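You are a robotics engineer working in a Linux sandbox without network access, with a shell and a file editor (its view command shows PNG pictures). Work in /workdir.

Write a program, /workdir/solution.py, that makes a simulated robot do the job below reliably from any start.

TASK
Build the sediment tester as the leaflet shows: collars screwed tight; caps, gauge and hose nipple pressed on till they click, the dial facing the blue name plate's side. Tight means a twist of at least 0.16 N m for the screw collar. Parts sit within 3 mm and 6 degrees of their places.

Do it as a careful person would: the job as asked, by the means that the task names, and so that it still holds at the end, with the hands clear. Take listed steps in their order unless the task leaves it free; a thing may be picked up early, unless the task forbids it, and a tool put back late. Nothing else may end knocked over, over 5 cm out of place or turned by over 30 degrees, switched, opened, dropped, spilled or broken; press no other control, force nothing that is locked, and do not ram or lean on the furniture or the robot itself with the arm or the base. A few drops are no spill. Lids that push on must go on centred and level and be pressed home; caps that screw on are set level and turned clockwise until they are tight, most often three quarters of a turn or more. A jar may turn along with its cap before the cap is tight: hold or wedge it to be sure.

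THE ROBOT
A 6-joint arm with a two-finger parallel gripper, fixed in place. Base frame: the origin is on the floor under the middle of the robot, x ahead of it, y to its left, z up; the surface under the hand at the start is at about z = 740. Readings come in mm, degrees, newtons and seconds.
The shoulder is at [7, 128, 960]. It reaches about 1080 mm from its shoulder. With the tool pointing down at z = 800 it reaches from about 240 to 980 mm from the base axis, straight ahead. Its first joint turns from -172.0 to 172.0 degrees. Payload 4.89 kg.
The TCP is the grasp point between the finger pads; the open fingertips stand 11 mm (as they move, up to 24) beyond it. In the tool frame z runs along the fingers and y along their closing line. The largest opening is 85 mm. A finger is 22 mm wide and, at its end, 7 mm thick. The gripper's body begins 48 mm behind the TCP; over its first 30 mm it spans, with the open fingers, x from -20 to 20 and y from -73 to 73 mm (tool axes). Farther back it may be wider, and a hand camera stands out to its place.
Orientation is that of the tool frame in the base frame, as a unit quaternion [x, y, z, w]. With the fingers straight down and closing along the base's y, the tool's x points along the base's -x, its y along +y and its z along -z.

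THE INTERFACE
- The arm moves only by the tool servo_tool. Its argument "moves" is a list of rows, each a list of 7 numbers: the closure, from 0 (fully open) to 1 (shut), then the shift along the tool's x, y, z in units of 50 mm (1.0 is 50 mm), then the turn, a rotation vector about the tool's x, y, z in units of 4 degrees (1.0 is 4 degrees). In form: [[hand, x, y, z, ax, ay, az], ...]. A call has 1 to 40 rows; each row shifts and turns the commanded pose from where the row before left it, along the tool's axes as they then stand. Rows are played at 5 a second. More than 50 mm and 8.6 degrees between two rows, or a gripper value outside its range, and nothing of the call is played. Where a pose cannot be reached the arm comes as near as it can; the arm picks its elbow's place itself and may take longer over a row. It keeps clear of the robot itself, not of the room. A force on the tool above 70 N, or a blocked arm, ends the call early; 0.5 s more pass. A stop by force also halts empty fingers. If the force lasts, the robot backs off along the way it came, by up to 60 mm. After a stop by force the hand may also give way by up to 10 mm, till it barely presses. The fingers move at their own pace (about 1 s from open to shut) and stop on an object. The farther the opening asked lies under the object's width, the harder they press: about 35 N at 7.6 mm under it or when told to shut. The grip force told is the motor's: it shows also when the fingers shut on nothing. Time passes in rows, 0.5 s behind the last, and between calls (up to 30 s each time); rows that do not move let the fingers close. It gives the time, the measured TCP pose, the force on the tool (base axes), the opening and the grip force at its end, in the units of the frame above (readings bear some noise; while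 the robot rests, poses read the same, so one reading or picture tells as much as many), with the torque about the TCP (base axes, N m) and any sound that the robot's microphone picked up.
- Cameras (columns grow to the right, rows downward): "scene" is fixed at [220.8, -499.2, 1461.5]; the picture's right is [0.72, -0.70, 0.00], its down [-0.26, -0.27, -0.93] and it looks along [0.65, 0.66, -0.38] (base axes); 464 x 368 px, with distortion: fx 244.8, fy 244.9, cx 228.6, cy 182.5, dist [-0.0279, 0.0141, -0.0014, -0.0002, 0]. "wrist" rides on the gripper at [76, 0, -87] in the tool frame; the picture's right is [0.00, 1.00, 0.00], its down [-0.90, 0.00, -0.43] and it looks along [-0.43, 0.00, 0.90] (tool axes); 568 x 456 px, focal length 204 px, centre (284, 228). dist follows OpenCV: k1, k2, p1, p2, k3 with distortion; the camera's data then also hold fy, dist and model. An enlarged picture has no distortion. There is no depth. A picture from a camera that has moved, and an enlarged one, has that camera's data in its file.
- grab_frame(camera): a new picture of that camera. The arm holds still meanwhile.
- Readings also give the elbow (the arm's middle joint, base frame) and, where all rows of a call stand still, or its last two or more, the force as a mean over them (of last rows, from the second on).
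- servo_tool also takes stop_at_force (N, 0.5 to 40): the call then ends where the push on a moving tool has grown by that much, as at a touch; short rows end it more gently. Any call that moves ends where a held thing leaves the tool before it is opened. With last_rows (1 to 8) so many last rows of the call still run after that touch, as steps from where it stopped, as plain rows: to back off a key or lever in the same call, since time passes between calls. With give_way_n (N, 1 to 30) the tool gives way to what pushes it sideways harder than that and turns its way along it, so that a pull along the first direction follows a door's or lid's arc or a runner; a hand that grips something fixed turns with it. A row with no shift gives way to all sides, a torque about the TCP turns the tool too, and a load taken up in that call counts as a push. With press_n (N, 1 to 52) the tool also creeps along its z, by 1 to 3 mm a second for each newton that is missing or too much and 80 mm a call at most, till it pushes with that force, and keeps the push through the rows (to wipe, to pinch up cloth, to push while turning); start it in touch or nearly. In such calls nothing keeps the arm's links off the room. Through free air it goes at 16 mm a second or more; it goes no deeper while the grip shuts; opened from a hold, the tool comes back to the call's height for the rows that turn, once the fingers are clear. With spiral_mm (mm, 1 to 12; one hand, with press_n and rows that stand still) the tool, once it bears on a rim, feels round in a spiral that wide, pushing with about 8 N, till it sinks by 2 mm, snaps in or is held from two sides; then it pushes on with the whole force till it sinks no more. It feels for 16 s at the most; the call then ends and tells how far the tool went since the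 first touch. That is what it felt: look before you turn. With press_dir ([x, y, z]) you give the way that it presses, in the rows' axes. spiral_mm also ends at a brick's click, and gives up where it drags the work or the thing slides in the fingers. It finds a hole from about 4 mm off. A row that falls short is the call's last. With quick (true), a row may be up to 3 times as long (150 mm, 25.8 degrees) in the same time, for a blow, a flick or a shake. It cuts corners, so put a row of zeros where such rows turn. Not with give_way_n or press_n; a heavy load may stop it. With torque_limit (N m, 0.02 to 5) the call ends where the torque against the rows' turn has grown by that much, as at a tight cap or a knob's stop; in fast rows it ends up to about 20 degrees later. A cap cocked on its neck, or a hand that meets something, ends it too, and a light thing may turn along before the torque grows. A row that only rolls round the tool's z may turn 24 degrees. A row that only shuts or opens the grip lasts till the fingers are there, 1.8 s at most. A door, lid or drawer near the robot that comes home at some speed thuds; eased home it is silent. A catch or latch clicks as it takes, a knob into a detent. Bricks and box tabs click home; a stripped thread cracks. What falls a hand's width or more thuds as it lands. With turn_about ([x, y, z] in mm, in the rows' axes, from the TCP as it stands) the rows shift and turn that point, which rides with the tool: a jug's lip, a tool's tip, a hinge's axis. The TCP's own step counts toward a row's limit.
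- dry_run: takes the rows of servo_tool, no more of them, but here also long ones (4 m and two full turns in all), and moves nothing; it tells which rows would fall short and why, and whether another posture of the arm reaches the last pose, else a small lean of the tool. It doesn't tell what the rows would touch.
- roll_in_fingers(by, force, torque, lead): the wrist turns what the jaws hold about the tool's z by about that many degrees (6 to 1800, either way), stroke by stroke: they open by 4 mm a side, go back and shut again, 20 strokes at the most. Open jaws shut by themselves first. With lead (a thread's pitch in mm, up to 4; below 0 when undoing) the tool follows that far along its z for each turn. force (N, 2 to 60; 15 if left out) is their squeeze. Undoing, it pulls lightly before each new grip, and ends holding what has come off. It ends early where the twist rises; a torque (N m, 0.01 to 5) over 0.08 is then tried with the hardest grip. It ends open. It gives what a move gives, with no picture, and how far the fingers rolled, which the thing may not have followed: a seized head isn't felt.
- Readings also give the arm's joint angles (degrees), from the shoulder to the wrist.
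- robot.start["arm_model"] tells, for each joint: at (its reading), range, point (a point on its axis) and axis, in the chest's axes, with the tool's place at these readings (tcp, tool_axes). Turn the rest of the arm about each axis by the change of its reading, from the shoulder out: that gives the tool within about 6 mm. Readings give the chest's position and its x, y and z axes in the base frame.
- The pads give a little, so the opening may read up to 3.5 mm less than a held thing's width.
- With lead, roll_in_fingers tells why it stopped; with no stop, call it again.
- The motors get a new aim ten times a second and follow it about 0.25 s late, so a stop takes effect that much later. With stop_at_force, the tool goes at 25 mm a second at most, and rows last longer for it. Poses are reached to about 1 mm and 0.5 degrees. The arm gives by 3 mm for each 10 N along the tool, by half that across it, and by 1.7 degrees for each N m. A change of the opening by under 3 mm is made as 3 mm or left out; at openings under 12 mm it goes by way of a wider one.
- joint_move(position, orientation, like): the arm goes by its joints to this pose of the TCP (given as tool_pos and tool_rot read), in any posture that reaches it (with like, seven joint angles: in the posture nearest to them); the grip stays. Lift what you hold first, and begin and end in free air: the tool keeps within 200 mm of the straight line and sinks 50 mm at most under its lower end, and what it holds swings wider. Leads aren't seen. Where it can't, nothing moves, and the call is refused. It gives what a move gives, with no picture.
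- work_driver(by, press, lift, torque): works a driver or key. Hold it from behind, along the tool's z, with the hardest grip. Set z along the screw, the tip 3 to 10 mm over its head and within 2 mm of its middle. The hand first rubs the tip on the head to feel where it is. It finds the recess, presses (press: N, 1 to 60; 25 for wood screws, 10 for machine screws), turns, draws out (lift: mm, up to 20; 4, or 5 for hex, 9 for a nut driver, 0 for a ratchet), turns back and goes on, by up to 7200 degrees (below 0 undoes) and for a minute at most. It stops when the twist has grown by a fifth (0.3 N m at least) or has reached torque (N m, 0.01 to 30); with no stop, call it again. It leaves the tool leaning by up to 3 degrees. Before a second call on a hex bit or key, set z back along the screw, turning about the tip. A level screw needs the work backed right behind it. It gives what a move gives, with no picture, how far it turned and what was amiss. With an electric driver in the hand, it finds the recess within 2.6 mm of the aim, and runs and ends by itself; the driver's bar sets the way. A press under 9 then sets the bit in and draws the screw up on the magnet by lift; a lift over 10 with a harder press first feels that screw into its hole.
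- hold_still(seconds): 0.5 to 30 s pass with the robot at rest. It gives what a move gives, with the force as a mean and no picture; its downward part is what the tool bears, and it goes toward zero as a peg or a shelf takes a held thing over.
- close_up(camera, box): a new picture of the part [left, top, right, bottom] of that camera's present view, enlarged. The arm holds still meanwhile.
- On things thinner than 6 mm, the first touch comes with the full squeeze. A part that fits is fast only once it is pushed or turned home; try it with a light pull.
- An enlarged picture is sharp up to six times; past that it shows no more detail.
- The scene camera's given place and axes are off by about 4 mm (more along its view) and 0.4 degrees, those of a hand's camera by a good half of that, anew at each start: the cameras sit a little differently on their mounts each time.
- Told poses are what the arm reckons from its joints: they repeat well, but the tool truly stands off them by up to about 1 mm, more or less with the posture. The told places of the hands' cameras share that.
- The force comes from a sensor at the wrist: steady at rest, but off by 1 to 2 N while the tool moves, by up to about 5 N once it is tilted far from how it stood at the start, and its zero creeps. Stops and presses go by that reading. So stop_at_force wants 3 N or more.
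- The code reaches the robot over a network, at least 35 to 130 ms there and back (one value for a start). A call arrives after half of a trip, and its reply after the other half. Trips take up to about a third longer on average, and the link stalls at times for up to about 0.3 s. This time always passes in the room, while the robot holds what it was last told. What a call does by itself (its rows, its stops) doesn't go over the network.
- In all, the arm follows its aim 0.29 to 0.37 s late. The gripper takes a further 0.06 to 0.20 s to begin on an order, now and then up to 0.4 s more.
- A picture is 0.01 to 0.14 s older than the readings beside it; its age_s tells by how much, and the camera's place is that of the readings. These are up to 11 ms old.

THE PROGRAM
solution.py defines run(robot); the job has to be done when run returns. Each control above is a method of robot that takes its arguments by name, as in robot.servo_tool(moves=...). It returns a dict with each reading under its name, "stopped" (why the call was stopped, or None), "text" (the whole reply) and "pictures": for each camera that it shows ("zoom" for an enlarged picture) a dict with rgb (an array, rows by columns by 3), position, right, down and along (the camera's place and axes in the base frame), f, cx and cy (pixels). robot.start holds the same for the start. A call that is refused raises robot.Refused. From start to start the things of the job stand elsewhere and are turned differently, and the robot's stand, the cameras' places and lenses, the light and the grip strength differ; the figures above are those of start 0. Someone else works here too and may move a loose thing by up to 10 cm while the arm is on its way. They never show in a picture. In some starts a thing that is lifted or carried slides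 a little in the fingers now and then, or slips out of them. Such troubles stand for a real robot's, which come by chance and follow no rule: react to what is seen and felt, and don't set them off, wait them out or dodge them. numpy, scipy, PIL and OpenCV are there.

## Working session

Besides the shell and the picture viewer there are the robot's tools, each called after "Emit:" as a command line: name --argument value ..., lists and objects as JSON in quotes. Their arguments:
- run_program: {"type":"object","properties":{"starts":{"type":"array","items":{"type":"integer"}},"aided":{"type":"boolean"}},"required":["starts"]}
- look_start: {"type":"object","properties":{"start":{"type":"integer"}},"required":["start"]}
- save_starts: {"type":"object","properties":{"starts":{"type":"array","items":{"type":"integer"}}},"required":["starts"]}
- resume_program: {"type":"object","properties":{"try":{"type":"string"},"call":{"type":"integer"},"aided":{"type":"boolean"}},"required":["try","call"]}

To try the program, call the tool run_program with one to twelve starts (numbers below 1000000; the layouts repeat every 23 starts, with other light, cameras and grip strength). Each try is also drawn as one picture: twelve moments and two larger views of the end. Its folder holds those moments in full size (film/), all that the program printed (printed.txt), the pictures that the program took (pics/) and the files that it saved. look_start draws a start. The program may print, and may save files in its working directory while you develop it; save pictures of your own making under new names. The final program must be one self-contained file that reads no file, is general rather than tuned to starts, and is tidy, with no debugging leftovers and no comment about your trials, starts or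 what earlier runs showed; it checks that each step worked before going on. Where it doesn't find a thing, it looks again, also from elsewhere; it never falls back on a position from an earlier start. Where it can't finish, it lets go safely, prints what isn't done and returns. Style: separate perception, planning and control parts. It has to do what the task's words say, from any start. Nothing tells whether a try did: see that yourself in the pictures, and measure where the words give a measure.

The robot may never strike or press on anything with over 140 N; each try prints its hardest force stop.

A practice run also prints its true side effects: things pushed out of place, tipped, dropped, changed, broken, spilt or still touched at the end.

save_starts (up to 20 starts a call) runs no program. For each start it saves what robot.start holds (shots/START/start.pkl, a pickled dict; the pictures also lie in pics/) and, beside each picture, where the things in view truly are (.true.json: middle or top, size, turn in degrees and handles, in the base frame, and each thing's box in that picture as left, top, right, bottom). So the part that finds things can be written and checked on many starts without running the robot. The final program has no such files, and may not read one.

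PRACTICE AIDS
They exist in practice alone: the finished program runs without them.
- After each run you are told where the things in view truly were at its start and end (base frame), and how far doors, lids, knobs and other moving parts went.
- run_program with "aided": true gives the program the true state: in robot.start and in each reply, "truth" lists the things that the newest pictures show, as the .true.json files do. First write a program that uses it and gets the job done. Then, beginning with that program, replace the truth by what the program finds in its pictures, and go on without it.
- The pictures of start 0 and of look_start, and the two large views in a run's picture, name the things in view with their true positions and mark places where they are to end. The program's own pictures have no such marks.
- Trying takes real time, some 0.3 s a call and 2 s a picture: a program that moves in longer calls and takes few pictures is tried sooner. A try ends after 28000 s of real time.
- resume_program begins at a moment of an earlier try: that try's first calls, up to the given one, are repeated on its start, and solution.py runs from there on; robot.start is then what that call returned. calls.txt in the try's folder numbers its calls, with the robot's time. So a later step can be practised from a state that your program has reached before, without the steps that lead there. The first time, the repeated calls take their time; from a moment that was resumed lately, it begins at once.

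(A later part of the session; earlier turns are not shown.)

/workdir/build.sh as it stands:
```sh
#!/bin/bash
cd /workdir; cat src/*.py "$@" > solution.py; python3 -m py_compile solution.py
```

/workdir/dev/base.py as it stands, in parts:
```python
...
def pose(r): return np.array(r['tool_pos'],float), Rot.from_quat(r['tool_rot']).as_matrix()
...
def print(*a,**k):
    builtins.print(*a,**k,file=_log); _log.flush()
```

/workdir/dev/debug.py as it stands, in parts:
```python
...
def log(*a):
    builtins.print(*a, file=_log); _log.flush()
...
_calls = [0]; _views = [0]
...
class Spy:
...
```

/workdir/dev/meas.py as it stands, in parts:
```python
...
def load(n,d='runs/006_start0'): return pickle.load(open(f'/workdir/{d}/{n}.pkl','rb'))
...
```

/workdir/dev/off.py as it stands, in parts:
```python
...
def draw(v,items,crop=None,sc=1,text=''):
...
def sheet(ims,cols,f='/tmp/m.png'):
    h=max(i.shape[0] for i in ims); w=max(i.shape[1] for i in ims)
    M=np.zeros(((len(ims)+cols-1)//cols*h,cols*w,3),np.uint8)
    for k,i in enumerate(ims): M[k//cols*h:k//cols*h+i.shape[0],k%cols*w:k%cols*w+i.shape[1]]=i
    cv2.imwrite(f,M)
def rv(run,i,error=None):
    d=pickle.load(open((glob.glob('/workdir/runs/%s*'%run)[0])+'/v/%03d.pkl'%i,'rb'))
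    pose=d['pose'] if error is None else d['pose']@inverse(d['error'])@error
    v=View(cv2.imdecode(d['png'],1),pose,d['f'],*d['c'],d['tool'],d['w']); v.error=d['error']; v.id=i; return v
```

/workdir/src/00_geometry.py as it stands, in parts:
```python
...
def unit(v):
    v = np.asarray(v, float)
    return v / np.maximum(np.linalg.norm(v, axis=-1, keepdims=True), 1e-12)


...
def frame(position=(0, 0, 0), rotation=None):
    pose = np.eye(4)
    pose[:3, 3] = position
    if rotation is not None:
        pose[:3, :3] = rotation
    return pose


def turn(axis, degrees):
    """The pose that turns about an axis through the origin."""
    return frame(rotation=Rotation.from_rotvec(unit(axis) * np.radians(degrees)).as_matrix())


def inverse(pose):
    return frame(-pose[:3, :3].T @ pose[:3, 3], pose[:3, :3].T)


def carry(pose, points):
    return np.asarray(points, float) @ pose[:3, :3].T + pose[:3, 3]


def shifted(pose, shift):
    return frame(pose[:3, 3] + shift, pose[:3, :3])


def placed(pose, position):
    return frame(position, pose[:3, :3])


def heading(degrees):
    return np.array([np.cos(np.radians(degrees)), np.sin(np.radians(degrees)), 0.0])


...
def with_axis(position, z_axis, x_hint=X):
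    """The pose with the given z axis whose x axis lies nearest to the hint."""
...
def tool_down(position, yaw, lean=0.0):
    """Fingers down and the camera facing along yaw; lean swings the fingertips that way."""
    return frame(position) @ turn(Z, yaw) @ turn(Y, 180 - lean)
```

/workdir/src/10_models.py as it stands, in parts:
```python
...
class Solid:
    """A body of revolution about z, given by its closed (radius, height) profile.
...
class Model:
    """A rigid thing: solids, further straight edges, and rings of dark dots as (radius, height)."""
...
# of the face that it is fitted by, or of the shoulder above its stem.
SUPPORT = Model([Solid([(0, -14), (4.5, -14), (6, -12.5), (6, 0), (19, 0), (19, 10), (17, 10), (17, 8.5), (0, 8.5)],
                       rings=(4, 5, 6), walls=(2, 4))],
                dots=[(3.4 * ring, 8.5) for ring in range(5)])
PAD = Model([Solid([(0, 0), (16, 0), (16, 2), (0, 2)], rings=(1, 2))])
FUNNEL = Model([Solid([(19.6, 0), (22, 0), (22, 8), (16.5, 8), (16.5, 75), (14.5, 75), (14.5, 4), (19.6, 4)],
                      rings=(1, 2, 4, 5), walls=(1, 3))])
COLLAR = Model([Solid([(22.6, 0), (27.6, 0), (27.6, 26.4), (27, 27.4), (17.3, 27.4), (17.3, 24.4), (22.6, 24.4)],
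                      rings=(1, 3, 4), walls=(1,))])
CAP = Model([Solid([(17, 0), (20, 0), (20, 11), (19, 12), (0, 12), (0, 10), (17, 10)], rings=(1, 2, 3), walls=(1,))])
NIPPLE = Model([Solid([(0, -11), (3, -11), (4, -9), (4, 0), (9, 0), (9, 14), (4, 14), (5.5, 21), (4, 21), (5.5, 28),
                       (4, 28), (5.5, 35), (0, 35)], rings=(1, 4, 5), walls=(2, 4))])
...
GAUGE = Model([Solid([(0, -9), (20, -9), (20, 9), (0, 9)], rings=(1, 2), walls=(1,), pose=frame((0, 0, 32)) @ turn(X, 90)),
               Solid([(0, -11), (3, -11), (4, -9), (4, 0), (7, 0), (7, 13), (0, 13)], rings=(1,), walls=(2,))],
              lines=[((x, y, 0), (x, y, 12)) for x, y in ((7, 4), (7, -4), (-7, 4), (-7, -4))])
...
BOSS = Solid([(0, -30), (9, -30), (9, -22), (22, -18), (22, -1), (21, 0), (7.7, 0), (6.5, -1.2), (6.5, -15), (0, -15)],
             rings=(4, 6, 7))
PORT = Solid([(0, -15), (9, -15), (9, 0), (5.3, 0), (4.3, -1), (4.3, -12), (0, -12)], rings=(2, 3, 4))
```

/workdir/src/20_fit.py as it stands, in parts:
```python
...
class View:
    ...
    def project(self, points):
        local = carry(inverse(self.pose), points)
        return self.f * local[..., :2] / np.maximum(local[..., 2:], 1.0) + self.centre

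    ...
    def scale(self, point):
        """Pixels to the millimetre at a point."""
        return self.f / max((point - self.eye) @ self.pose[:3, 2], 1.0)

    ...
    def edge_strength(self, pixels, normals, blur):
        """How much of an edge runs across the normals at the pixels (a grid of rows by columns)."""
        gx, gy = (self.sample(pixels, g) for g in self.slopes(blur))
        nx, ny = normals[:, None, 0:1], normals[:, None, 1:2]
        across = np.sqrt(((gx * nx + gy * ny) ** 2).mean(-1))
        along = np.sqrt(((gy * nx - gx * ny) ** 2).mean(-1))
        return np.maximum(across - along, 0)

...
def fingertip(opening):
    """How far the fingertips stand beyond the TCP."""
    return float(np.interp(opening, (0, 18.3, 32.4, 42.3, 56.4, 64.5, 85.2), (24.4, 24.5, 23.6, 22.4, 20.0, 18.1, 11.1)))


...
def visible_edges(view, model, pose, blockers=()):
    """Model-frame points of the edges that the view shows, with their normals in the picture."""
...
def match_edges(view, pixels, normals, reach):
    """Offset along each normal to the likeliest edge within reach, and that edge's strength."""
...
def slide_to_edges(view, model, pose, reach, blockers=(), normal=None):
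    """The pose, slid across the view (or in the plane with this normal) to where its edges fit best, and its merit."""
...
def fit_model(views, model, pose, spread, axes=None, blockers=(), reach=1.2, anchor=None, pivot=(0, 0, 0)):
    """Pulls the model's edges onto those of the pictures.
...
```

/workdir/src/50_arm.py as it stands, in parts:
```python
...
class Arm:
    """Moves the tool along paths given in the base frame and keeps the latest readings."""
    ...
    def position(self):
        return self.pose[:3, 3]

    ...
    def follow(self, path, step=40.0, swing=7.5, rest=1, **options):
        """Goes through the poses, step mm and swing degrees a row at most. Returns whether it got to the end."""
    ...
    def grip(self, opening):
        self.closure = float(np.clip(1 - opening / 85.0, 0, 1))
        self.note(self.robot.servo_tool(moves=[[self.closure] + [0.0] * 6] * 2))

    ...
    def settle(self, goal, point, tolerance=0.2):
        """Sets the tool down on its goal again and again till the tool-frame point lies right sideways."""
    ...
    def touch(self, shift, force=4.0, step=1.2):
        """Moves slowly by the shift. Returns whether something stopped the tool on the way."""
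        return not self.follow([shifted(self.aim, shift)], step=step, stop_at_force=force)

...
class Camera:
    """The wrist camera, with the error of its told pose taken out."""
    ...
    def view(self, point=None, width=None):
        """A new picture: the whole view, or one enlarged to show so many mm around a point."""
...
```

View /workdir/start0/pics/000_scene.png

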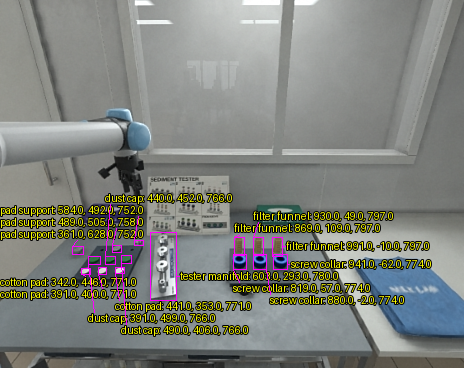

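View /workdir/start0/pics/000_wrist.png

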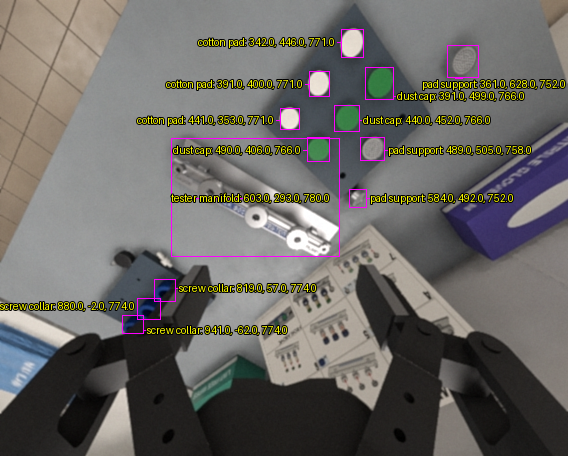

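```bash
cd /workdir && cat > /tmp/cal.py <<'EOF'
import sys; sys.path.insert(0,'/workdir/dev')
from off import *
V={i:rv('012',i) for i in range(1,46)}
# joint fit: camera error + pad pose + radius
def observe(v,model,pose,reach=2.0):
    pts,nrm=visible_edges(v,model,pose)
    px=v.project(carry(pose,pts)); gap,st=match_edges(v,px,nrm,reach)
    return pts,nrm,px+gap[:,None]*nrm,np.clip((st-.5)/4,0,1)
obs=[]
for i in range(1,10):
    v=V[i]; p=frame((391,400,770))
    p,m=slide_to_edges(v,PAD,p,8)
    f=fit_model([v],PAD,p,np.array([5,5,5,.01,.01,.01]))
    print(i,m,f.support,f.pose[:3,3],v.f,v.scale(p[:3,3]))
    obs.append((v,)+observe(v,PAD,f.pose))
def E(x): return frame(x[:3],Rotation.from_rotvec(x[3:6],degrees=True).as_matrix())
def res(x,sub=None):
    out=[]
    for k,(v,pts,nrm,px,w) in enumerate(obs):
        if sub and k not in sub: continue
        P=pts*[x[9]/16,x[9]/16,1]+x[6:9]
        L=carry(inverse(v.pose@E(x)),P); u=v.f*L[:,:2]/L[:,2:]+v.centre
        out.append(((u-px)*nrm).sum(1)*w/v.scale(x[6:9]))
    return np.concatenate(out)
for sub in (None,[0,1,2,3,4],[0,1,2,5,6],[0,4,5,6,7],[0,5,1,2]):
    r=least_squares(lambda x:np.r_[res(x,sub),x[:6]*.01],np.r_[np.zeros(6),391,400,770,16],loss='soft_l1',f_scale=.15)
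    print(sub,r.x,np.std(r.fun))
    if sub is None: x0=r.x
for k in range(9): print(k,np.std(res(x0,[k])))
pickle.dump(E(x0),open('/tmp/E.pkl','wb'))
EOF
python3 /tmp/cal.py
```

```text
1 0.8785874040843611 0.9931972789115646 [392.32 399.74 773.1 ] 927.7 6.742012775949993
2 0.8935394331864017 0.96 [392.57 399.84 773.63] 1223.8 6.885004800118728
3 0.889285824220939 0.9533333333333334 [390.91 401.68 773.63] 1223.8 6.918212178562305
4 0.8812382105444669 0.9932432432432432 [391.45 400.52 774.2 ] 1223.8 6.774357137016714
5 0.8830184646519921 0.9795918367346939 [390.76 402.03 773.27] 924.9 6.742278777224595
6 0.8860943726776805 0.9863945578231292 [392.63 401.37 773.15] 931.4 6.746825681035348
7 0.9027484424116544 1.0 [393.69 401.93 774.79] 1224.3 4.463687040610853
8 0.9017031656485327 0.9204545454545454 [392.99 401.96 774.27] 1224.3 4.0747898855437175
9 0.8837677602199421 0.9757575757575757 [393.3  402.15 772.69] 1137.5 7.487383974365401
None [  0.09  -1.19   1.77   0.39   0.04   0.18 391.5  400.74 770.9   16.02] 0.13122994624741677
[0, 1, 2, 3, 4] [  -0.     52.45 -129.    127.38    1.07   -0.49  391.12  399.74 1052.27   -0.98] 0.08626430638285593
[0, 1, 2, 5, 6] [  65.52  268.63 -460.73   57.54   56.86  -45.4   379.36  479.96 1454.28   -1.97] 0.614590298978836
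[0, 4, 5, 6, 7] [  -0.17   96.59 -206.1     0.07    0.12    0.24  392.22  401.04 1001.15   16.06] 0.09035866044523874
[0, 5, 1, 2] [   0.05   63.48 -170.55   -6.27    0.08    0.23  391.92  400.66  966.66   15.33] 0.07449175959148252
0 0.1280357459869955
1 0.09501829421997192
2 0.16259896841035523
3 0.08720245402749115
4 0.13366394166540232
5 0.1288053370605842
6 0.0804231424392271
7 0.16191487072528138
8 0.11893434197209278
```

```bash
cd /workdir && cat > /tmp/cal2.py <<'EOF'
import sys; sys.path.insert(0,'/workdir/dev')
from off import *
E=pickle.load(open('/tmp/E.pkl','rb'))
V={i:rv('012',i,E) for i in range(1,46)}
M=frame((603,293,740))@turn(Z,59)
B=Model([BOSS]);P=Model([PORT])
sets=[('cap',CAP,frame((391,499,760)),10),('sup',SUPPORT,frame((489,505,760)),14),('boss',B,M@frame((0,0,80)),18),('gport',P,M@frame((-158,0,60)),22),('nport',P,M@frame((158,0,60)),26),('col',COLLAR,frame((819,57,760)),30),('fun',FUNNEL,frame((869,109,760)),34)]
ims=[]
for n,m,T,i0 in sets:
    vs=[V[i] for i in range(i0,i0+4)]
    T=shifted(T,[.5,.7,.9])
    f=fit_model(vs,m,T,np.array([5,5,5,.01,.01,.01]),reach=1.5)
    print(n,f.pose[:3,3],f.support,[np.round(fit_model([v],m,f.pose,np.array([5,5,.01,.01,.01,.01])).pose[:2,3]-f.pose[:2,3],2) for v in vs])
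    ims+= [draw(v,[(m,f.pose)],sc=.85) for v in vs]
sheet(ims[:12],4,'/tmp/m1.png'); sheet(ims[12:],4,'/tmp/m2.png')
EOF
python3 /tmp/cal2.py
```

```text
cap [390.43 499.89 760.99] 0.8621908127208481 [array([-0.07, -0.27]), array([0.01, 0.01]), array([0.07, 0.01]), array([-0.06,  0.07])]
sup [489.23 506.41 761.58] 0.6799628942486086 [array([ 0.08, -0.32]), array([-0.04,  0.05]), array([-0.04,  0.12]), array([ 0.18, -0.28])]
boss [603.16 293.41 820.2 ] 0.5833333333333334 [array([0.02, 0.09]), array([ 0.  , -0.17]), array([ 0.07, -0.07]), array([1.36, 0.81])]
gport [521.81 158.07 798.92] 0.3925438596491228 [array([ 0.11, -0.09]), array([0.03, 0.26]), array([-0.12, -0.2 ]), array([-0.02,  0.04])]
nport [684.87 428.7  799.62] 0.39956331877729256 [array([0.46, 0.22]), array([ 0.1, -0. ]), array([0.19, 0.18]), array([ 0.29, -0.62])]
col [819.2   57.8  761.35] 0.8187134502923976 [array([-0.07, -0.  ]), array([-0.08,  0.21]), array([ 0.09, -0.  ]), array([ 0.05, -0.11])]
fun [869.42 109.53 761.2 ] 0.8924050632911392 [array([ 0.08, -0.08]), array([0.07, 0.04]), array([-0.16,  0.08]), array([ 0.1 , -0.03])]
```

View /tmp/m1.png

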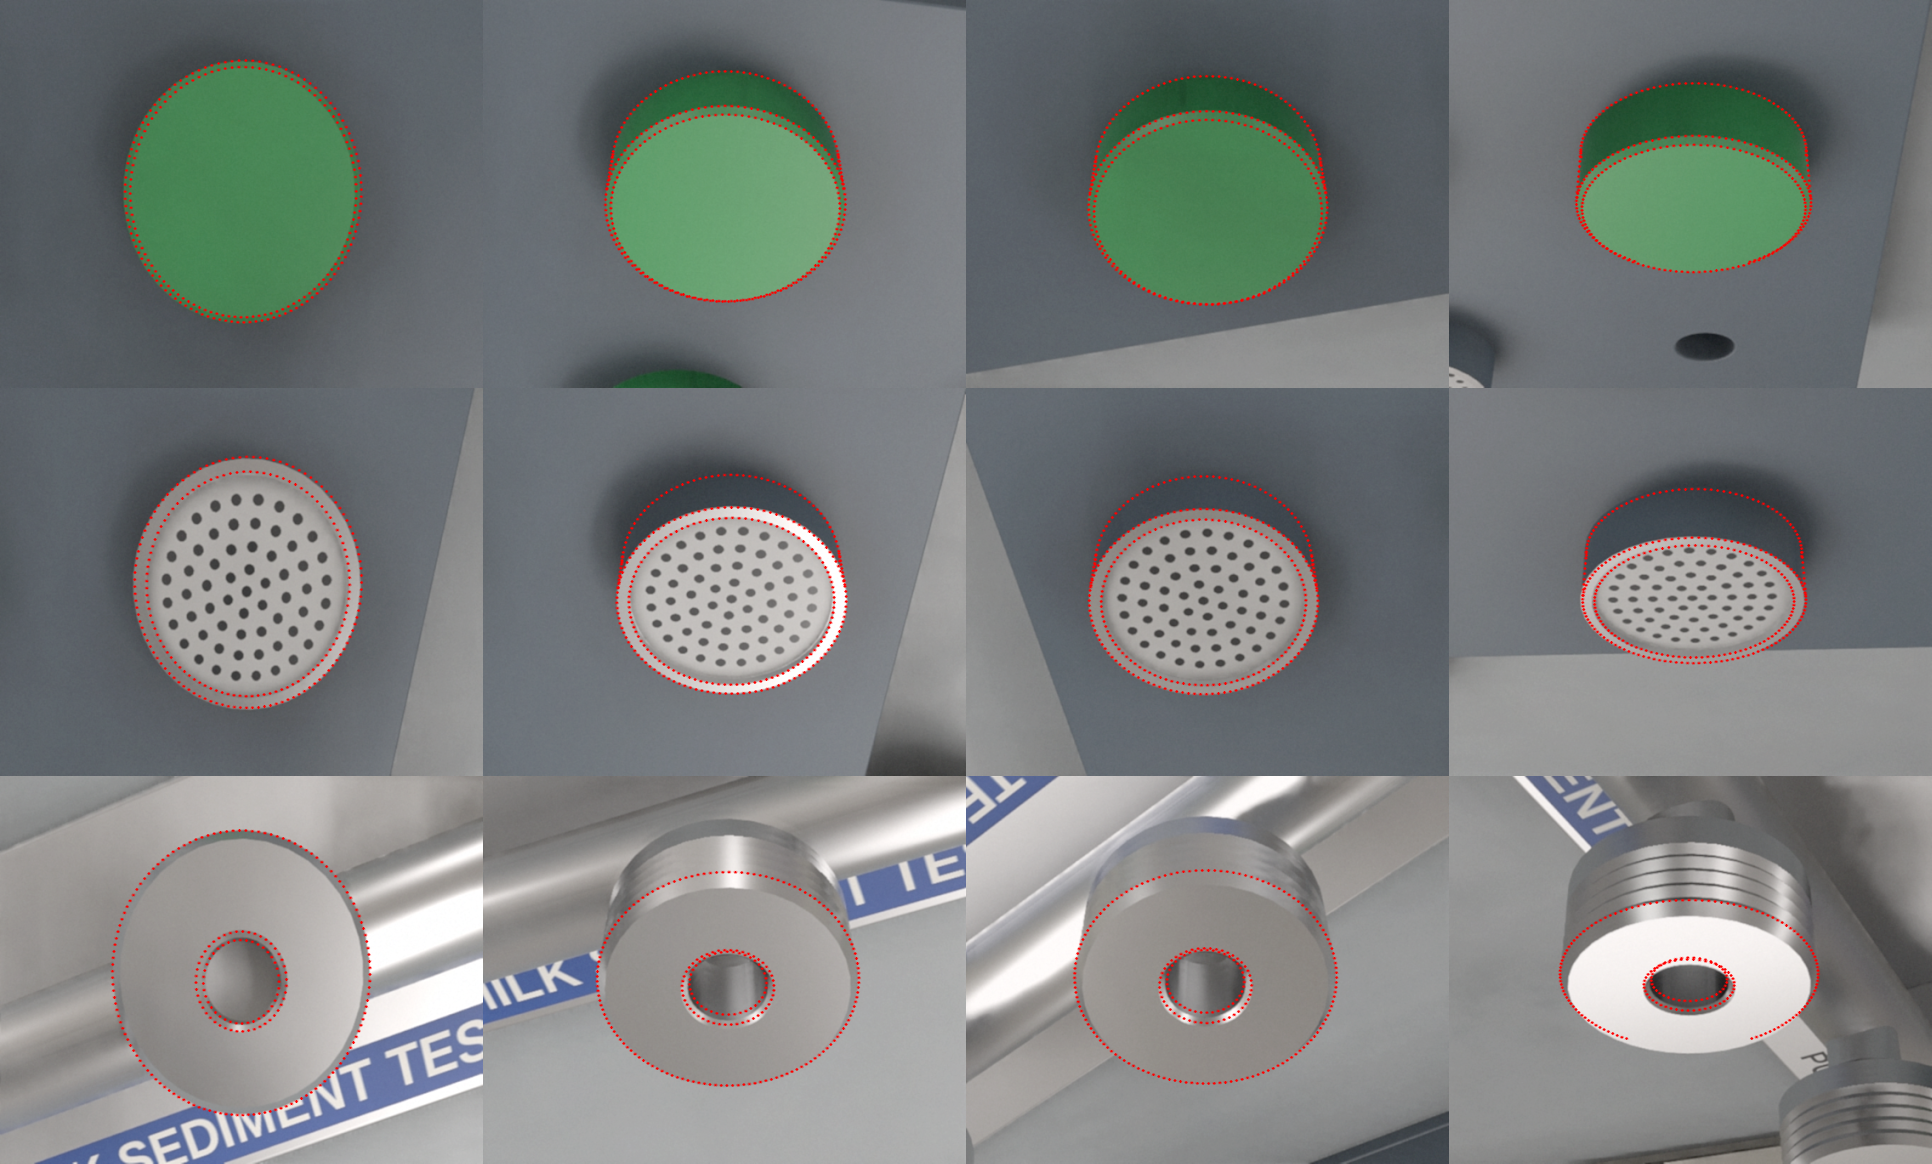

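View /tmp/m2.png

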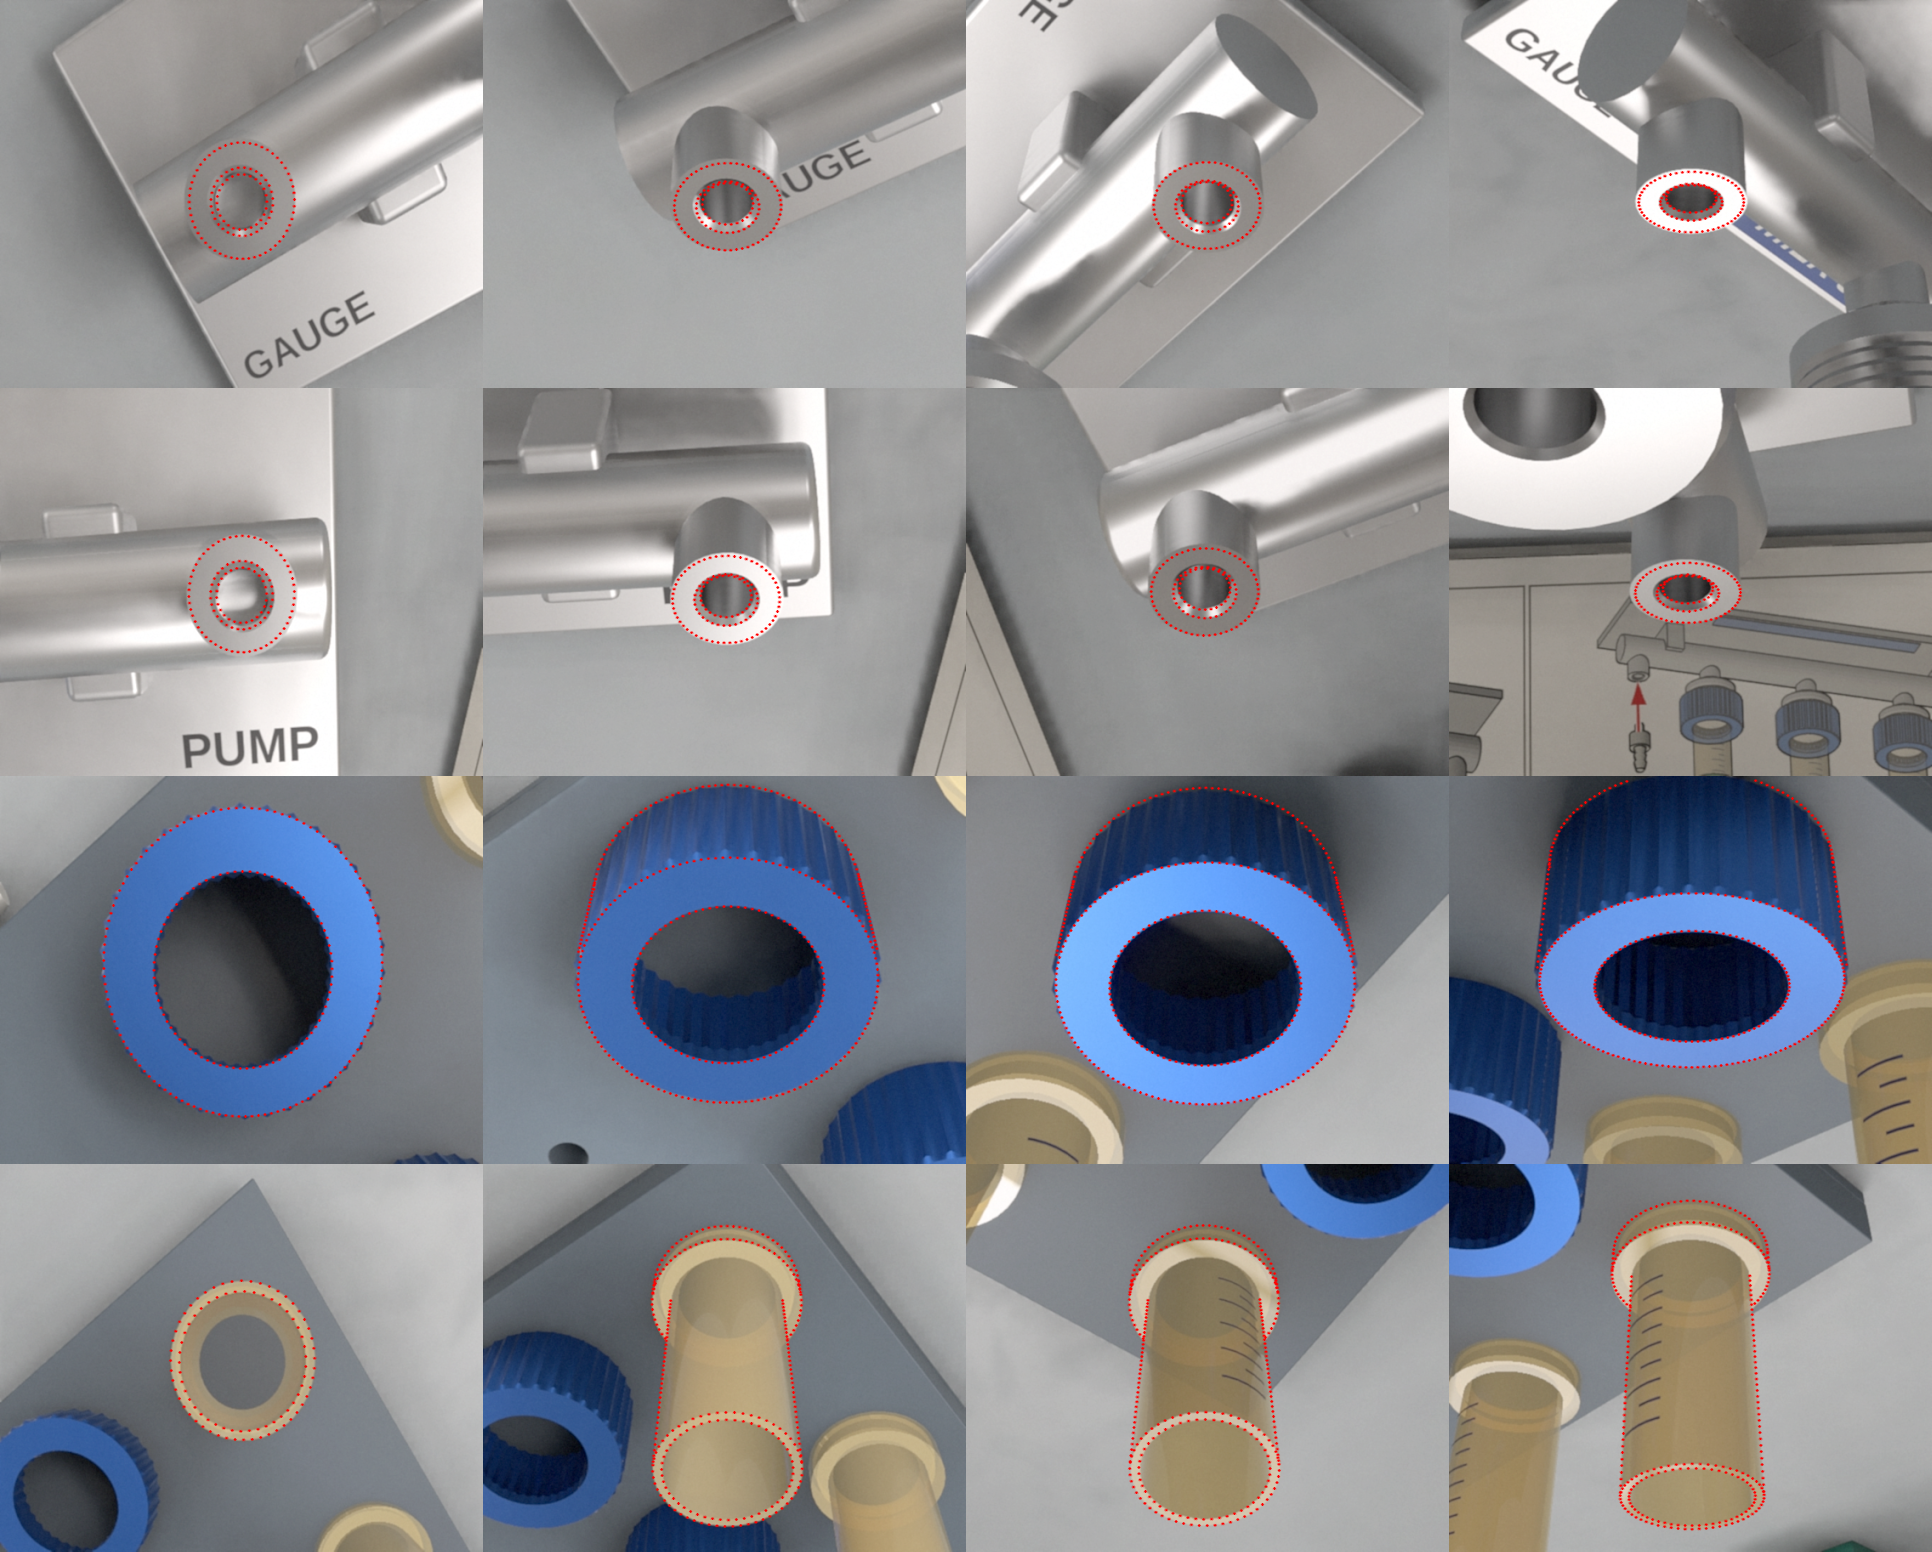

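```bash
cd /workdir && cat > /tmp/cal3.py <<'EOF'
import sys; sys.path.insert(0,'/workdir/dev')
from off import *
E0=pickle.load(open('/tmp/E.pkl','rb'))
V={i:rv('012',i,E0) for i in range(1,46)}
# ring scan: edge strength over (r,z) around an axis
def scan(vs,c,rs,zs,half=None):
    a=np.linspace(0,2*np.pi,72,endpoint=False); D=np.c_[np.cos(a),np.sin(a),0*a]; Tn=np.c_[-np.sin(a),np.cos(a),0*a]
    out=np.zeros((len(zs),len(rs)))
    for v in vs:
        for i,z in enumerate(zs):
            P=np.r_[c,z]+D[:,None]*rs[None,:,None]
            px=v.project(P); m=P[:,len(rs)//2]; al=unit(v.project(m+.1*Tn)-v.project(m)); n=al[:,::-1]*[-1,1]
            s=v.edge_strength(px,n,1.0); out[i]+=(s/(s+4)).mean(0)/len(vs)
    return out
from scipy.ndimage import maximum_filter
for n,c,i0,r0,r1,z0,z1 in [('pad',(391.5,400.74),1,10,18,766,776),('cap',(390.43,499.89),10,15,22,757,776),('sup',(489.23,506.41),14,15,21,757,776),('boss',(603.16,293.41),18,18,24,795,824),('bossh',(603.16,293.41),18,5,9,800,824),('gport',(521.81,158.07),22,3,11,790,804),('nport',(684.87,428.7),26,3,11,790,804),('col',(819.2,57.8),30,15,30,757,792),('fun',(869.42,109.53),34,13,24,757,775),('funt',(869.42,109.53),34,13,18,828,840)]:
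    rs=np.arange(r0,r1,.05); zs=np.arange(z0,z1,.1)
    S=scan([V[i] for i in range(i0,i0+4)],c,rs,zs)
    pk=np.argwhere((S==maximum_filter(S,(11,11)))&(S>.12)); pk=sorted(pk,key=lambda p:-S[tuple(p)])[:6]
    print(n,[(round(rs[j],2),round(zs[i],1),round(S[i,j],2)) for i,j in pk].__repr__().replace('np.float64',''))
EOF
python3 /tmp/cal3.py; cat > /tmp/v.py <<'EOF'
import sys; sys.path.insert(0,'/workdir/dev')
from off import *
E0=pickle.load(open('/tmp/E.pkl','rb'))
V={i:rv('012',i,E0) for i in range(38,46)}
ims=[]
for m,p,d,i0 in ((GAUGE,np.array([741,-42,750.]),np.array([.42,-.907,0]),38),(NIPPLE,np.array([739,54,750.]),np.array([.878,.479,0]),42)):
    T=with_axis(p,-d,np.cross(Z,-d)); T=T@frame((0,0,-32 if m is GAUGE else -7))
    vs=[V[i] for i in range(i0,i0+4)]
    T,_=slide_to_edges(vs[0],m,T,10,normal=Z)
    f=fit_model(vs,m,T,np.array([5,5,5,5,5,10]),reach=2)
    print(f.pose,f.support)
    ims+=[draw(v,[(m,f.pose)],sc=.7) for v in vs]
sheet(ims,4)
EOF
python3 /tmp/v.py
```

```text
pad [((15.95), (772.9), (0.83)), ((16.6), (766.7), (0.28)), ((13.25), (766.2), (0.15))]
cap [((20.0), (772.0), (0.62)), ((19.0), (773.1), (0.46)), ((20.35), (761.6), (0.3)), ((21.15), (763.2), (0.27)), ((21.5), (761.0), (0.21)), ((21.95), (757.3), (0.2))]
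sup [((19.05), (771.5), (0.75)), ((17.1), (771.5), (0.45)), ((16.25), (770.2), (0.44)), ((17.25), (768.6), (0.39)), ((15.95), (772.5), (0.35)), ((19.4), (768.3), (0.34))]
boss [((20.45), (821.2), (0.59)), ((21.95), (819.2), (0.46)), ((22.25), (807.6), (0.34)), ((22.25), (816.7), (0.31)), ((22.0), (810.3), (0.3)), ((21.75), (812.4), (0.29))]
bossh [((7.8), (821.2), (0.67)), ((6.7), (820.2), (0.67)), ((6.75), (822.3), (0.36)), ((7.6), (800.0), (0.29)), ((7.85), (818.5), (0.28)), ((7.5), (804.0), (0.25))]
gport [((4.5), (797.8), (0.58)), ((5.5), (798.9), (0.51)), ((9.4), (798.8), (0.42)), ((4.35), (799.8), (0.29)), ((5.55), (795.8), (0.25)), ((3.7), (800.0), (0.24))]
nport [((5.55), (799.4), (0.62)), ((4.55), (798.2), (0.6)), ((9.5), (799.3), (0.56)), ((5.65), (796.4), (0.33)), ((4.4), (795.4), (0.25)), ((5.4), (802.1), (0.25))]
col [((17.25), (788.7), (0.87)), ((27.0), (788.7), (0.73)), ((17.6), (785.2), (0.35)), ((16.8), (786.0), (0.33)), ((28.15), (782.0), (0.31)), ((20.0), (765.8), (0.31))]
fun [((22.05), (770.1), (0.55)), ((14.4), (766.1), (0.53)), ((20.9), (767.3), (0.41)), ((16.45), (770.2), (0.4)), ((21.55), (760.3), (0.4)), ((21.25), (762.0), (0.39))]
funt [((16.5), (836.2), (0.71)), ((14.35), (836.2), (0.71)), ((15.25), (837.2), (0.42)), ((16.8), (833.7), (0.39)), ((14.15), (838.6), (0.38)), ((15.45), (835.1), (0.38))]
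[[ -0.91   0.06  -0.41 753.05]
 [ -0.42   0.01   0.91 -71.46]
 [  0.06   1.     0.02 749.04]
 [  0.     0.     0.     1.  ]] 0.4029017857142857
[[  0.48   0.01  -0.88 751.74]
 [ -0.88   0.    -0.48  60.52]
 [ -0.     1.     0.01 749.83]
 [  0.     0.     0.     1.  ]] 0.5568862275449101
```

View /tmp/m.png

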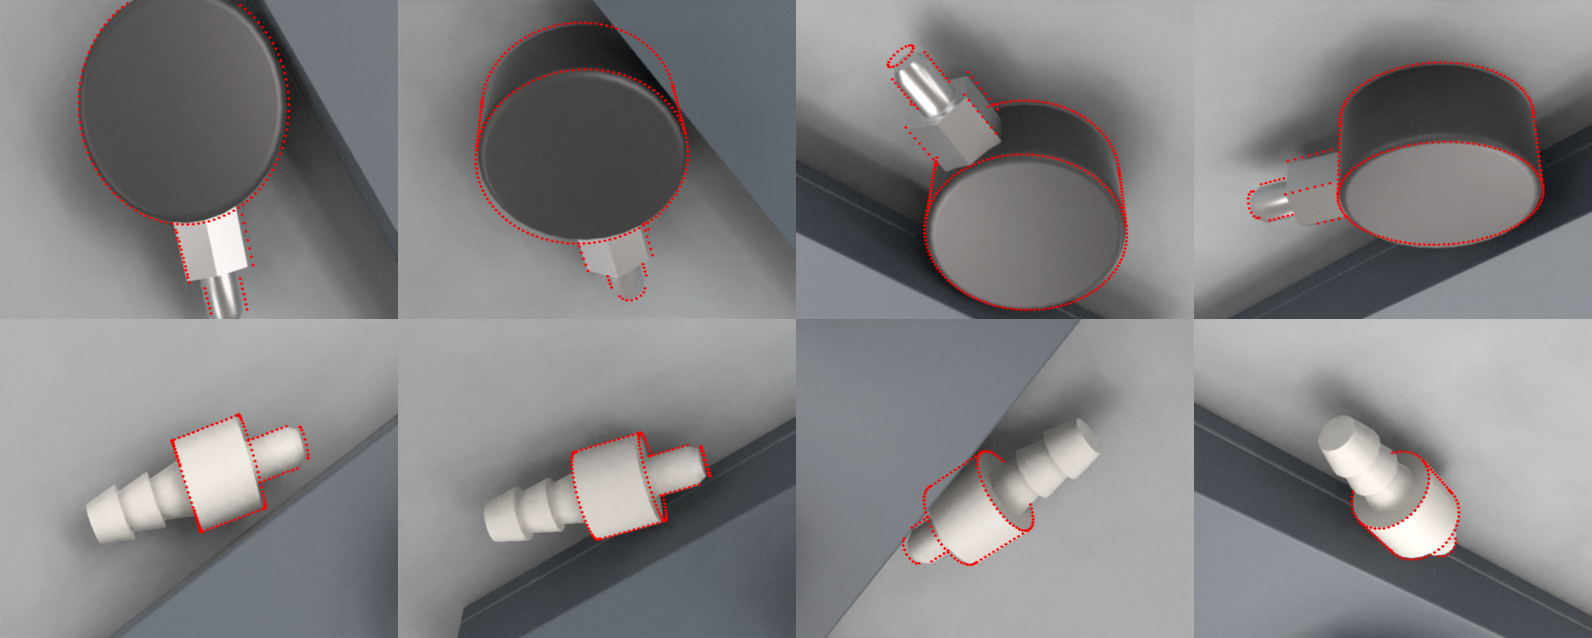

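```bash
cd /workdir && python3 - <<'EOF'
import re
s=open('src/10_models.py').read()
i=s.index('SUPPORT = Model(')
s=s[:i]+'''SUPPORT = Model([Solid([(0, -14), (4.5, -14), (6, -12.5), (6, 0), (19, 0), (19, 10.4), (17.1, 10.4), (16.3, 9.2), (16.3, 8.9),
                        (0, 8.9)], rings=(4, 5, 6), walls=(2, 4))],
                dots=[(3.4 * ring, 8.9) for ring in range(5)])
PAD = Model([Solid([(0, 0), (15.95, 0), (15.95, 2), (0, 2)], rings=(1, 2))])
FUNNEL = Model([Solid([(19.6, 0), (22, 0), (22, 9), (16.5, 9), (16.5, 75), (14.4, 75), (14.4, 5), (19.6, 5)],
                      rings=(1, 2, 4, 5), walls=(1, 3))])
COLLAR = Model([Solid([(22.6, 0), (27.8, 0), (27.8, 26.5), (27, 27.5), (17.25, 27.5), (17.25, 24.5), (22.6, 24.5)],
                      rings=(1, 3, 4), walls=(1,))])
CAP = Model([Solid([(17, 0), (20, 0), (20, 11), (19, 12), (0, 12), (0, 10), (17, 10)], rings=(1, 2, 3), walls=(1,))])
NIPPLE = Model([Solid([(0, -11), (2.8, -11), (4, -9), (4, 0), (9, 0), (9, 14), (6, 14), (4.2, 21), (5.8, 21), (4.2, 28),
                       (5.8, 28), (4.2, 35), (0, 35)], rings=(1, 4, 5, 8, 10, 11), walls=(2, 4, 6, 8, 10))])
# The gauge's dial looks along its -y.
NUT = [8.08 * heading(30 + 60 * i) for i in range(6)]
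GAUGE = Model([Solid([(0, -9), (18.5, -9), (20, -7.5), (20, 7.5), (18.5, 9), (0, 9)], rings=(2, 3), walls=(2,),
                     pose=frame((0, 0, 32)) @ turn(X, 90)),
               Solid([(0, -11), (2.8, -11), (4, -9), (4, 0), (7, 0), (7, 13), (0, 13)], rings=(1,), walls=(2,))],
              lines=[(c, c + 12 * Z) for c in NUT] + [(NUT[i - 1], NUT[i]) for i in range(6)])

# The manifold has its origin on the bench, x toward the pump port and the name plate on the -y side.
STATION_X, STATION_TOP = (-90.0, 0.0, 90.0), 80.0
PORT_X, PORT_TOP = {"gauge": -158.0, "nipple": 158.0}, 58.0
PLATE_TOP = 8.0
BOSS = Model([Solid([(0, -30), (9, -30), (9, -22), (22, -18), (22, -2), (20.5, 0), (7.8, 0), (6.7, -1.05), (6.7, -15),
                     (0, -15)], rings=(4, 5, 6, 7))])
PORT = Model([Solid([(0, -15), (9.5, -15), (9.5, 0), (5.5, 0), (4.5, -1.1), (4.5, -12), (0, -12)], rings=(2, 3, 4))])
'''
open('src/10_models.py','w').write(s)
EOF
python3 -c "
import pickle,numpy as np
print(repr(pickle.load(open('/tmp/E.pkl','rb')).round(6).tolist()))" > /tmp/E.txt
cat > dev/exp.py <<EOF

E0=np.array($(cat /tmp/E.txt))
EOF
cat >> dev/exp.py <<'EOF'
UP=np.array([3,3,2,.01,.01,.01])
def setup(robot):
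    global arm,cam,R,M
    R=Spy(robot); arm=Arm(R)
    if 'wrist' not in robot.start['pictures']:
        robot.start['pictures']=robot.grab_frame(camera='wrist')['pictures']
    cam=Camera(R,arm); cam.error=E0
    if arm.opening<84: arm.closure=1-arm.opening/85
    M=frame((603.2,293.4,741.2))@turn(Z,58.94)
def over(g,z=990):
    arm.follow([placed(arm.aim,[*arm.position[:2],max(z,arm.position[2])]),placed(g,[*g[:2,3],max(z,g[2,3])]),g],rest=2)
def locate(m,T,yaw,h=0,width=70,spread=UP,blockers=()):
    c=carry(T,[0,0,h]); vs=[]
    for k,(d,sl) in enumerate(((150,0),(160,35))):
        g=cam.tool_for(c,d,yaw,0,sl)
        if k==0: over(g)
        else: arm.follow([g],rest=2)
        vs.append(cam.view(c,width))
    T,_=slide_to_edges(vs[0],m,T,6,normal=Z)
    f=fit_model(vs,m,T,spread,blockers=blockers); log('LOC',f.pose[:3,3],f.pose[:3,2],f.support); return f.pose
def pick(m,T,yaw,w,tipz,ask=None,extra=14):
    g=tool_down(carry(T,[0,0,tipz])+Z*fingertip(w),yaw)
    arm.grip(w+extra)
    over(shifted(g,30*Z),900); arm.follow([shifted(g,5*Z)],step=15); arm.settle(g,np.array([0,0,20.]),.3)
    arm.grip(0 if ask is None else ask); log('GRIP',arm.opening)
    H=inverse(arm.pose)@T
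    arm.follow([shifted(arm.aim,20*Z)],step=8,rest=0); arm.follow([shifted(arm.aim,60*Z)])
    return inhand(m,H)
def inhand(m,H,h=0):
    T=arm.pose@H; v=cam.view(carry(T,m.skin.mean(0)),np.ptp(m.skin,axis=0).max()*1.3+10)
    f=fit_model([v],m,T,np.array([2,.5,1.5,1,4,.01]),axes=arm.pose)
    H2=inverse(arm.pose)@f.pose; log('HAND',H[:3,3],'->',H2[:3,3],H2[:3,2],f.support); return H2
def tool_for(H,P,yaw):
    g=tool_down((0,0,0),yaw); a=(g@H)[:3,2]
    g=frame(rotation=Rotation.align_vectors([Z],[a])[0].as_matrix())@g
    return placed(g,P-carry(g,H[:3,3]))
def put(m,H,P,yaw,above,below=3,force=4):
    g=tool_for(H,P,yaw); over(shifted(g,(above+25)*Z),1010)
    H=inhand(m,H); g=tool_for(H,P,yaw)
    arm.follow([shifted(g,(above+2)*Z)],step=12); arm.settle(shifted(g,above*Z),H[:3,3])
    t=arm.touch(-(above+below)*Z,force); log('PUT',t,carry(arm.pose,H[:3,3])-P); return H
def letgo(w,up=50):
    arm.grip(w); arm.follow([shifted(arm.aim,up*Z)],step=20)
EOF
cat > /tmp/e.py <<'EOF'
def run(robot):
    setup(robot); yaw=-31
    B=locate(BOSS,M@frame((0,0,80)),yaw); P=B[:3,3]
    T=locate(SUPPORT,frame((489,505,761)),45,10)
    H=pick(SUPPORT,T,45,38,2.5)
    H=put(SUPPORT,H,P,yaw,17); letgo(50)
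    S=locate(SUPPORT,B,yaw,10); P=S[:3,3]
    T=locate(PAD,frame((391,400,771)),45,2)
    H=pick(PAD,T,45,32,-.8,ask=30)
    H=put(PAD,H,P+8.9*Z,yaw,6,3,3); letgo(40)
    locate(PAD,shifted(S,8.9*Z),yaw,2,spread=np.array([3,3,2,3,3,.01]))
    T=locate(FUNNEL,frame((869.4,109.5,761.2)),0,75,width=110)
    H=pick(FUNNEL,T,-40,33,45)
    H=put(FUNNEL,H,P+5.9*Z,yaw,7,3,3); letgo(50,60)
    F=locate(FUNNEL,shifted(S,5.9*Z),yaw,75,width=110,spread=np.array([3,3,2,2,2,.01]))
    log('CALLS',_calls[0])
    T=locate(COLLAR,frame((819.2,57.8,761.3)),-40,27)
    H=pick(COLLAR,T,-40+90,55,22.5)
    P=carry(F,[0,0,75]); H=put(COLLAR,H,P-24.5*Z,yaw,28,6,3)
    log('CALLS',_calls[0])
    t=arm.touch(-62*Z,3,3); log('COLLAR',t,carry(arm.pose,H[:3,3])-B[:3,3])
    cam.view(B[:3,3]+20*Z,120)
    log('CALLS',_calls[0])
EOF
./build.sh dev/debug.py dev/exp.py /tmp/e.py; ls -la --time-style=full-iso runs/005_start*/calls.txt | awk '{print $7,$9}'
```

```text
00:00:00.000000000 runs/005_start0/calls.txt
00:00:00.000000000 runs/005_start1/calls.txt
00:00:00.000000000 runs/005_start10/calls.txt
00:00:00.000000000 runs/005_start11/calls.txt
00:00:00.000000000 runs/005_start2/calls.txt
00:00:00.000000000 runs/005_start3/calls.txt
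00:00:00.000000000 runs/005_start4/calls.txt
00:00:00.000000000 runs/005_start5/calls.txt
00:00:00.000000000 runs/005_start6/calls.txt
00:00:00.000000000 runs/005_start7/calls.txt
00:00:00.000000000 runs/005_start8/calls.txt
00:00:00.000000000 runs/005_start9/calls.txt
```

Emit:
run_program --starts '[0]'

```text
start 0: the program ran to its end; ended at 167 s after 107 calls; force stops 0; side effects: sd collar0 is still touched; picture: runs/013_start0/film.png
truly, at the start (base frame, mm): tester manifold middle [603.0, 293.0, 780.0], turned 59.0 degrees; pad support middle [361.0, 628.0, 752.0], turned 85.0 degrees; cotton pad middle [342.0, 446.0, 771.0], turned -43.0 degrees; filter funnel middle [869.0, 109.0, 797.0], turned -44.0 degrees; pad support middle [489.0, 505.0, 758.0], turned -43.0 degrees; cotton pad middle [391.0, 400.0, 771.0], turned -43.0 degrees; filter funnel middle [930.0, 49.0, 797.0], turned -44.0 degrees; pad support middle [584.0, 492.0, 752.0], turned 77.0 degrees; cotton pad middle [441.0, 353.0, 771.0], turned -43.0 degrees; filter funnel middle [991.0, -10.0, 797.0], turned -44.0 degrees; screw collar middle [819.0, 57.0, 774.0], turned -44.0 degrees; dust cap middle [391.0, 499.0, 766.0], turned -43.0 degrees; screw collar middle [880.0, -2.0, 774.0], turned -44.0 degrees; dust cap middle [440.0, 452.0, 766.0], turned -43.0 degrees; screw collar middle [941.0, -62.0, 774.0], turned -44.0 degrees; dust cap middle [490.0, 406.0, 766.0], turned -43.0 degrees
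truly, at the end (base frame, mm): tester manifold middle [603.0, 292.0, 780.0], turned 59.0 degrees; pad support middle [361.0, 628.0, 752.0], turned 85.0 degrees; cotton pad middle [342.0, 446.0, 771.0], turned -43.0 degrees; filter funnel middle [603.0, 292.0, 863.0], turned -35.0 degrees; cotton pad middle [391.0, 400.0, 771.0], turned -42.0 degrees; filter funnel middle [930.0, 49.0, 797.0], turned -44.0 degrees; pad support middle [584.0, 492.0, 752.0], turned 77.0 degrees; cotton pad middle [441.0, 353.0, 771.0], turned -43.0 degrees; filter funnel middle [991.0, -10.0, 797.0], turned -44.0 degrees; screw collar middle [603.0, 292.0, 832.0], turned -125.0 degrees; dust cap middle [391.0, 499.0, 766.0], turned -43.0 degrees; screw collar middle [880.0, -2.0, 774.0], turned -44.0 degrees; dust cap middle [440.0, 452.0, 766.0], turned -43.0 degrees; screw collar middle [941.0, -62.0, 774.0], turned -44.0 degrees; dust cap middle [490.0, 406.0, 766.0], turned -43.0 degrees; vacuum gauge middle [744.0, -53.0, 749.0], turned -157.0 degrees
```

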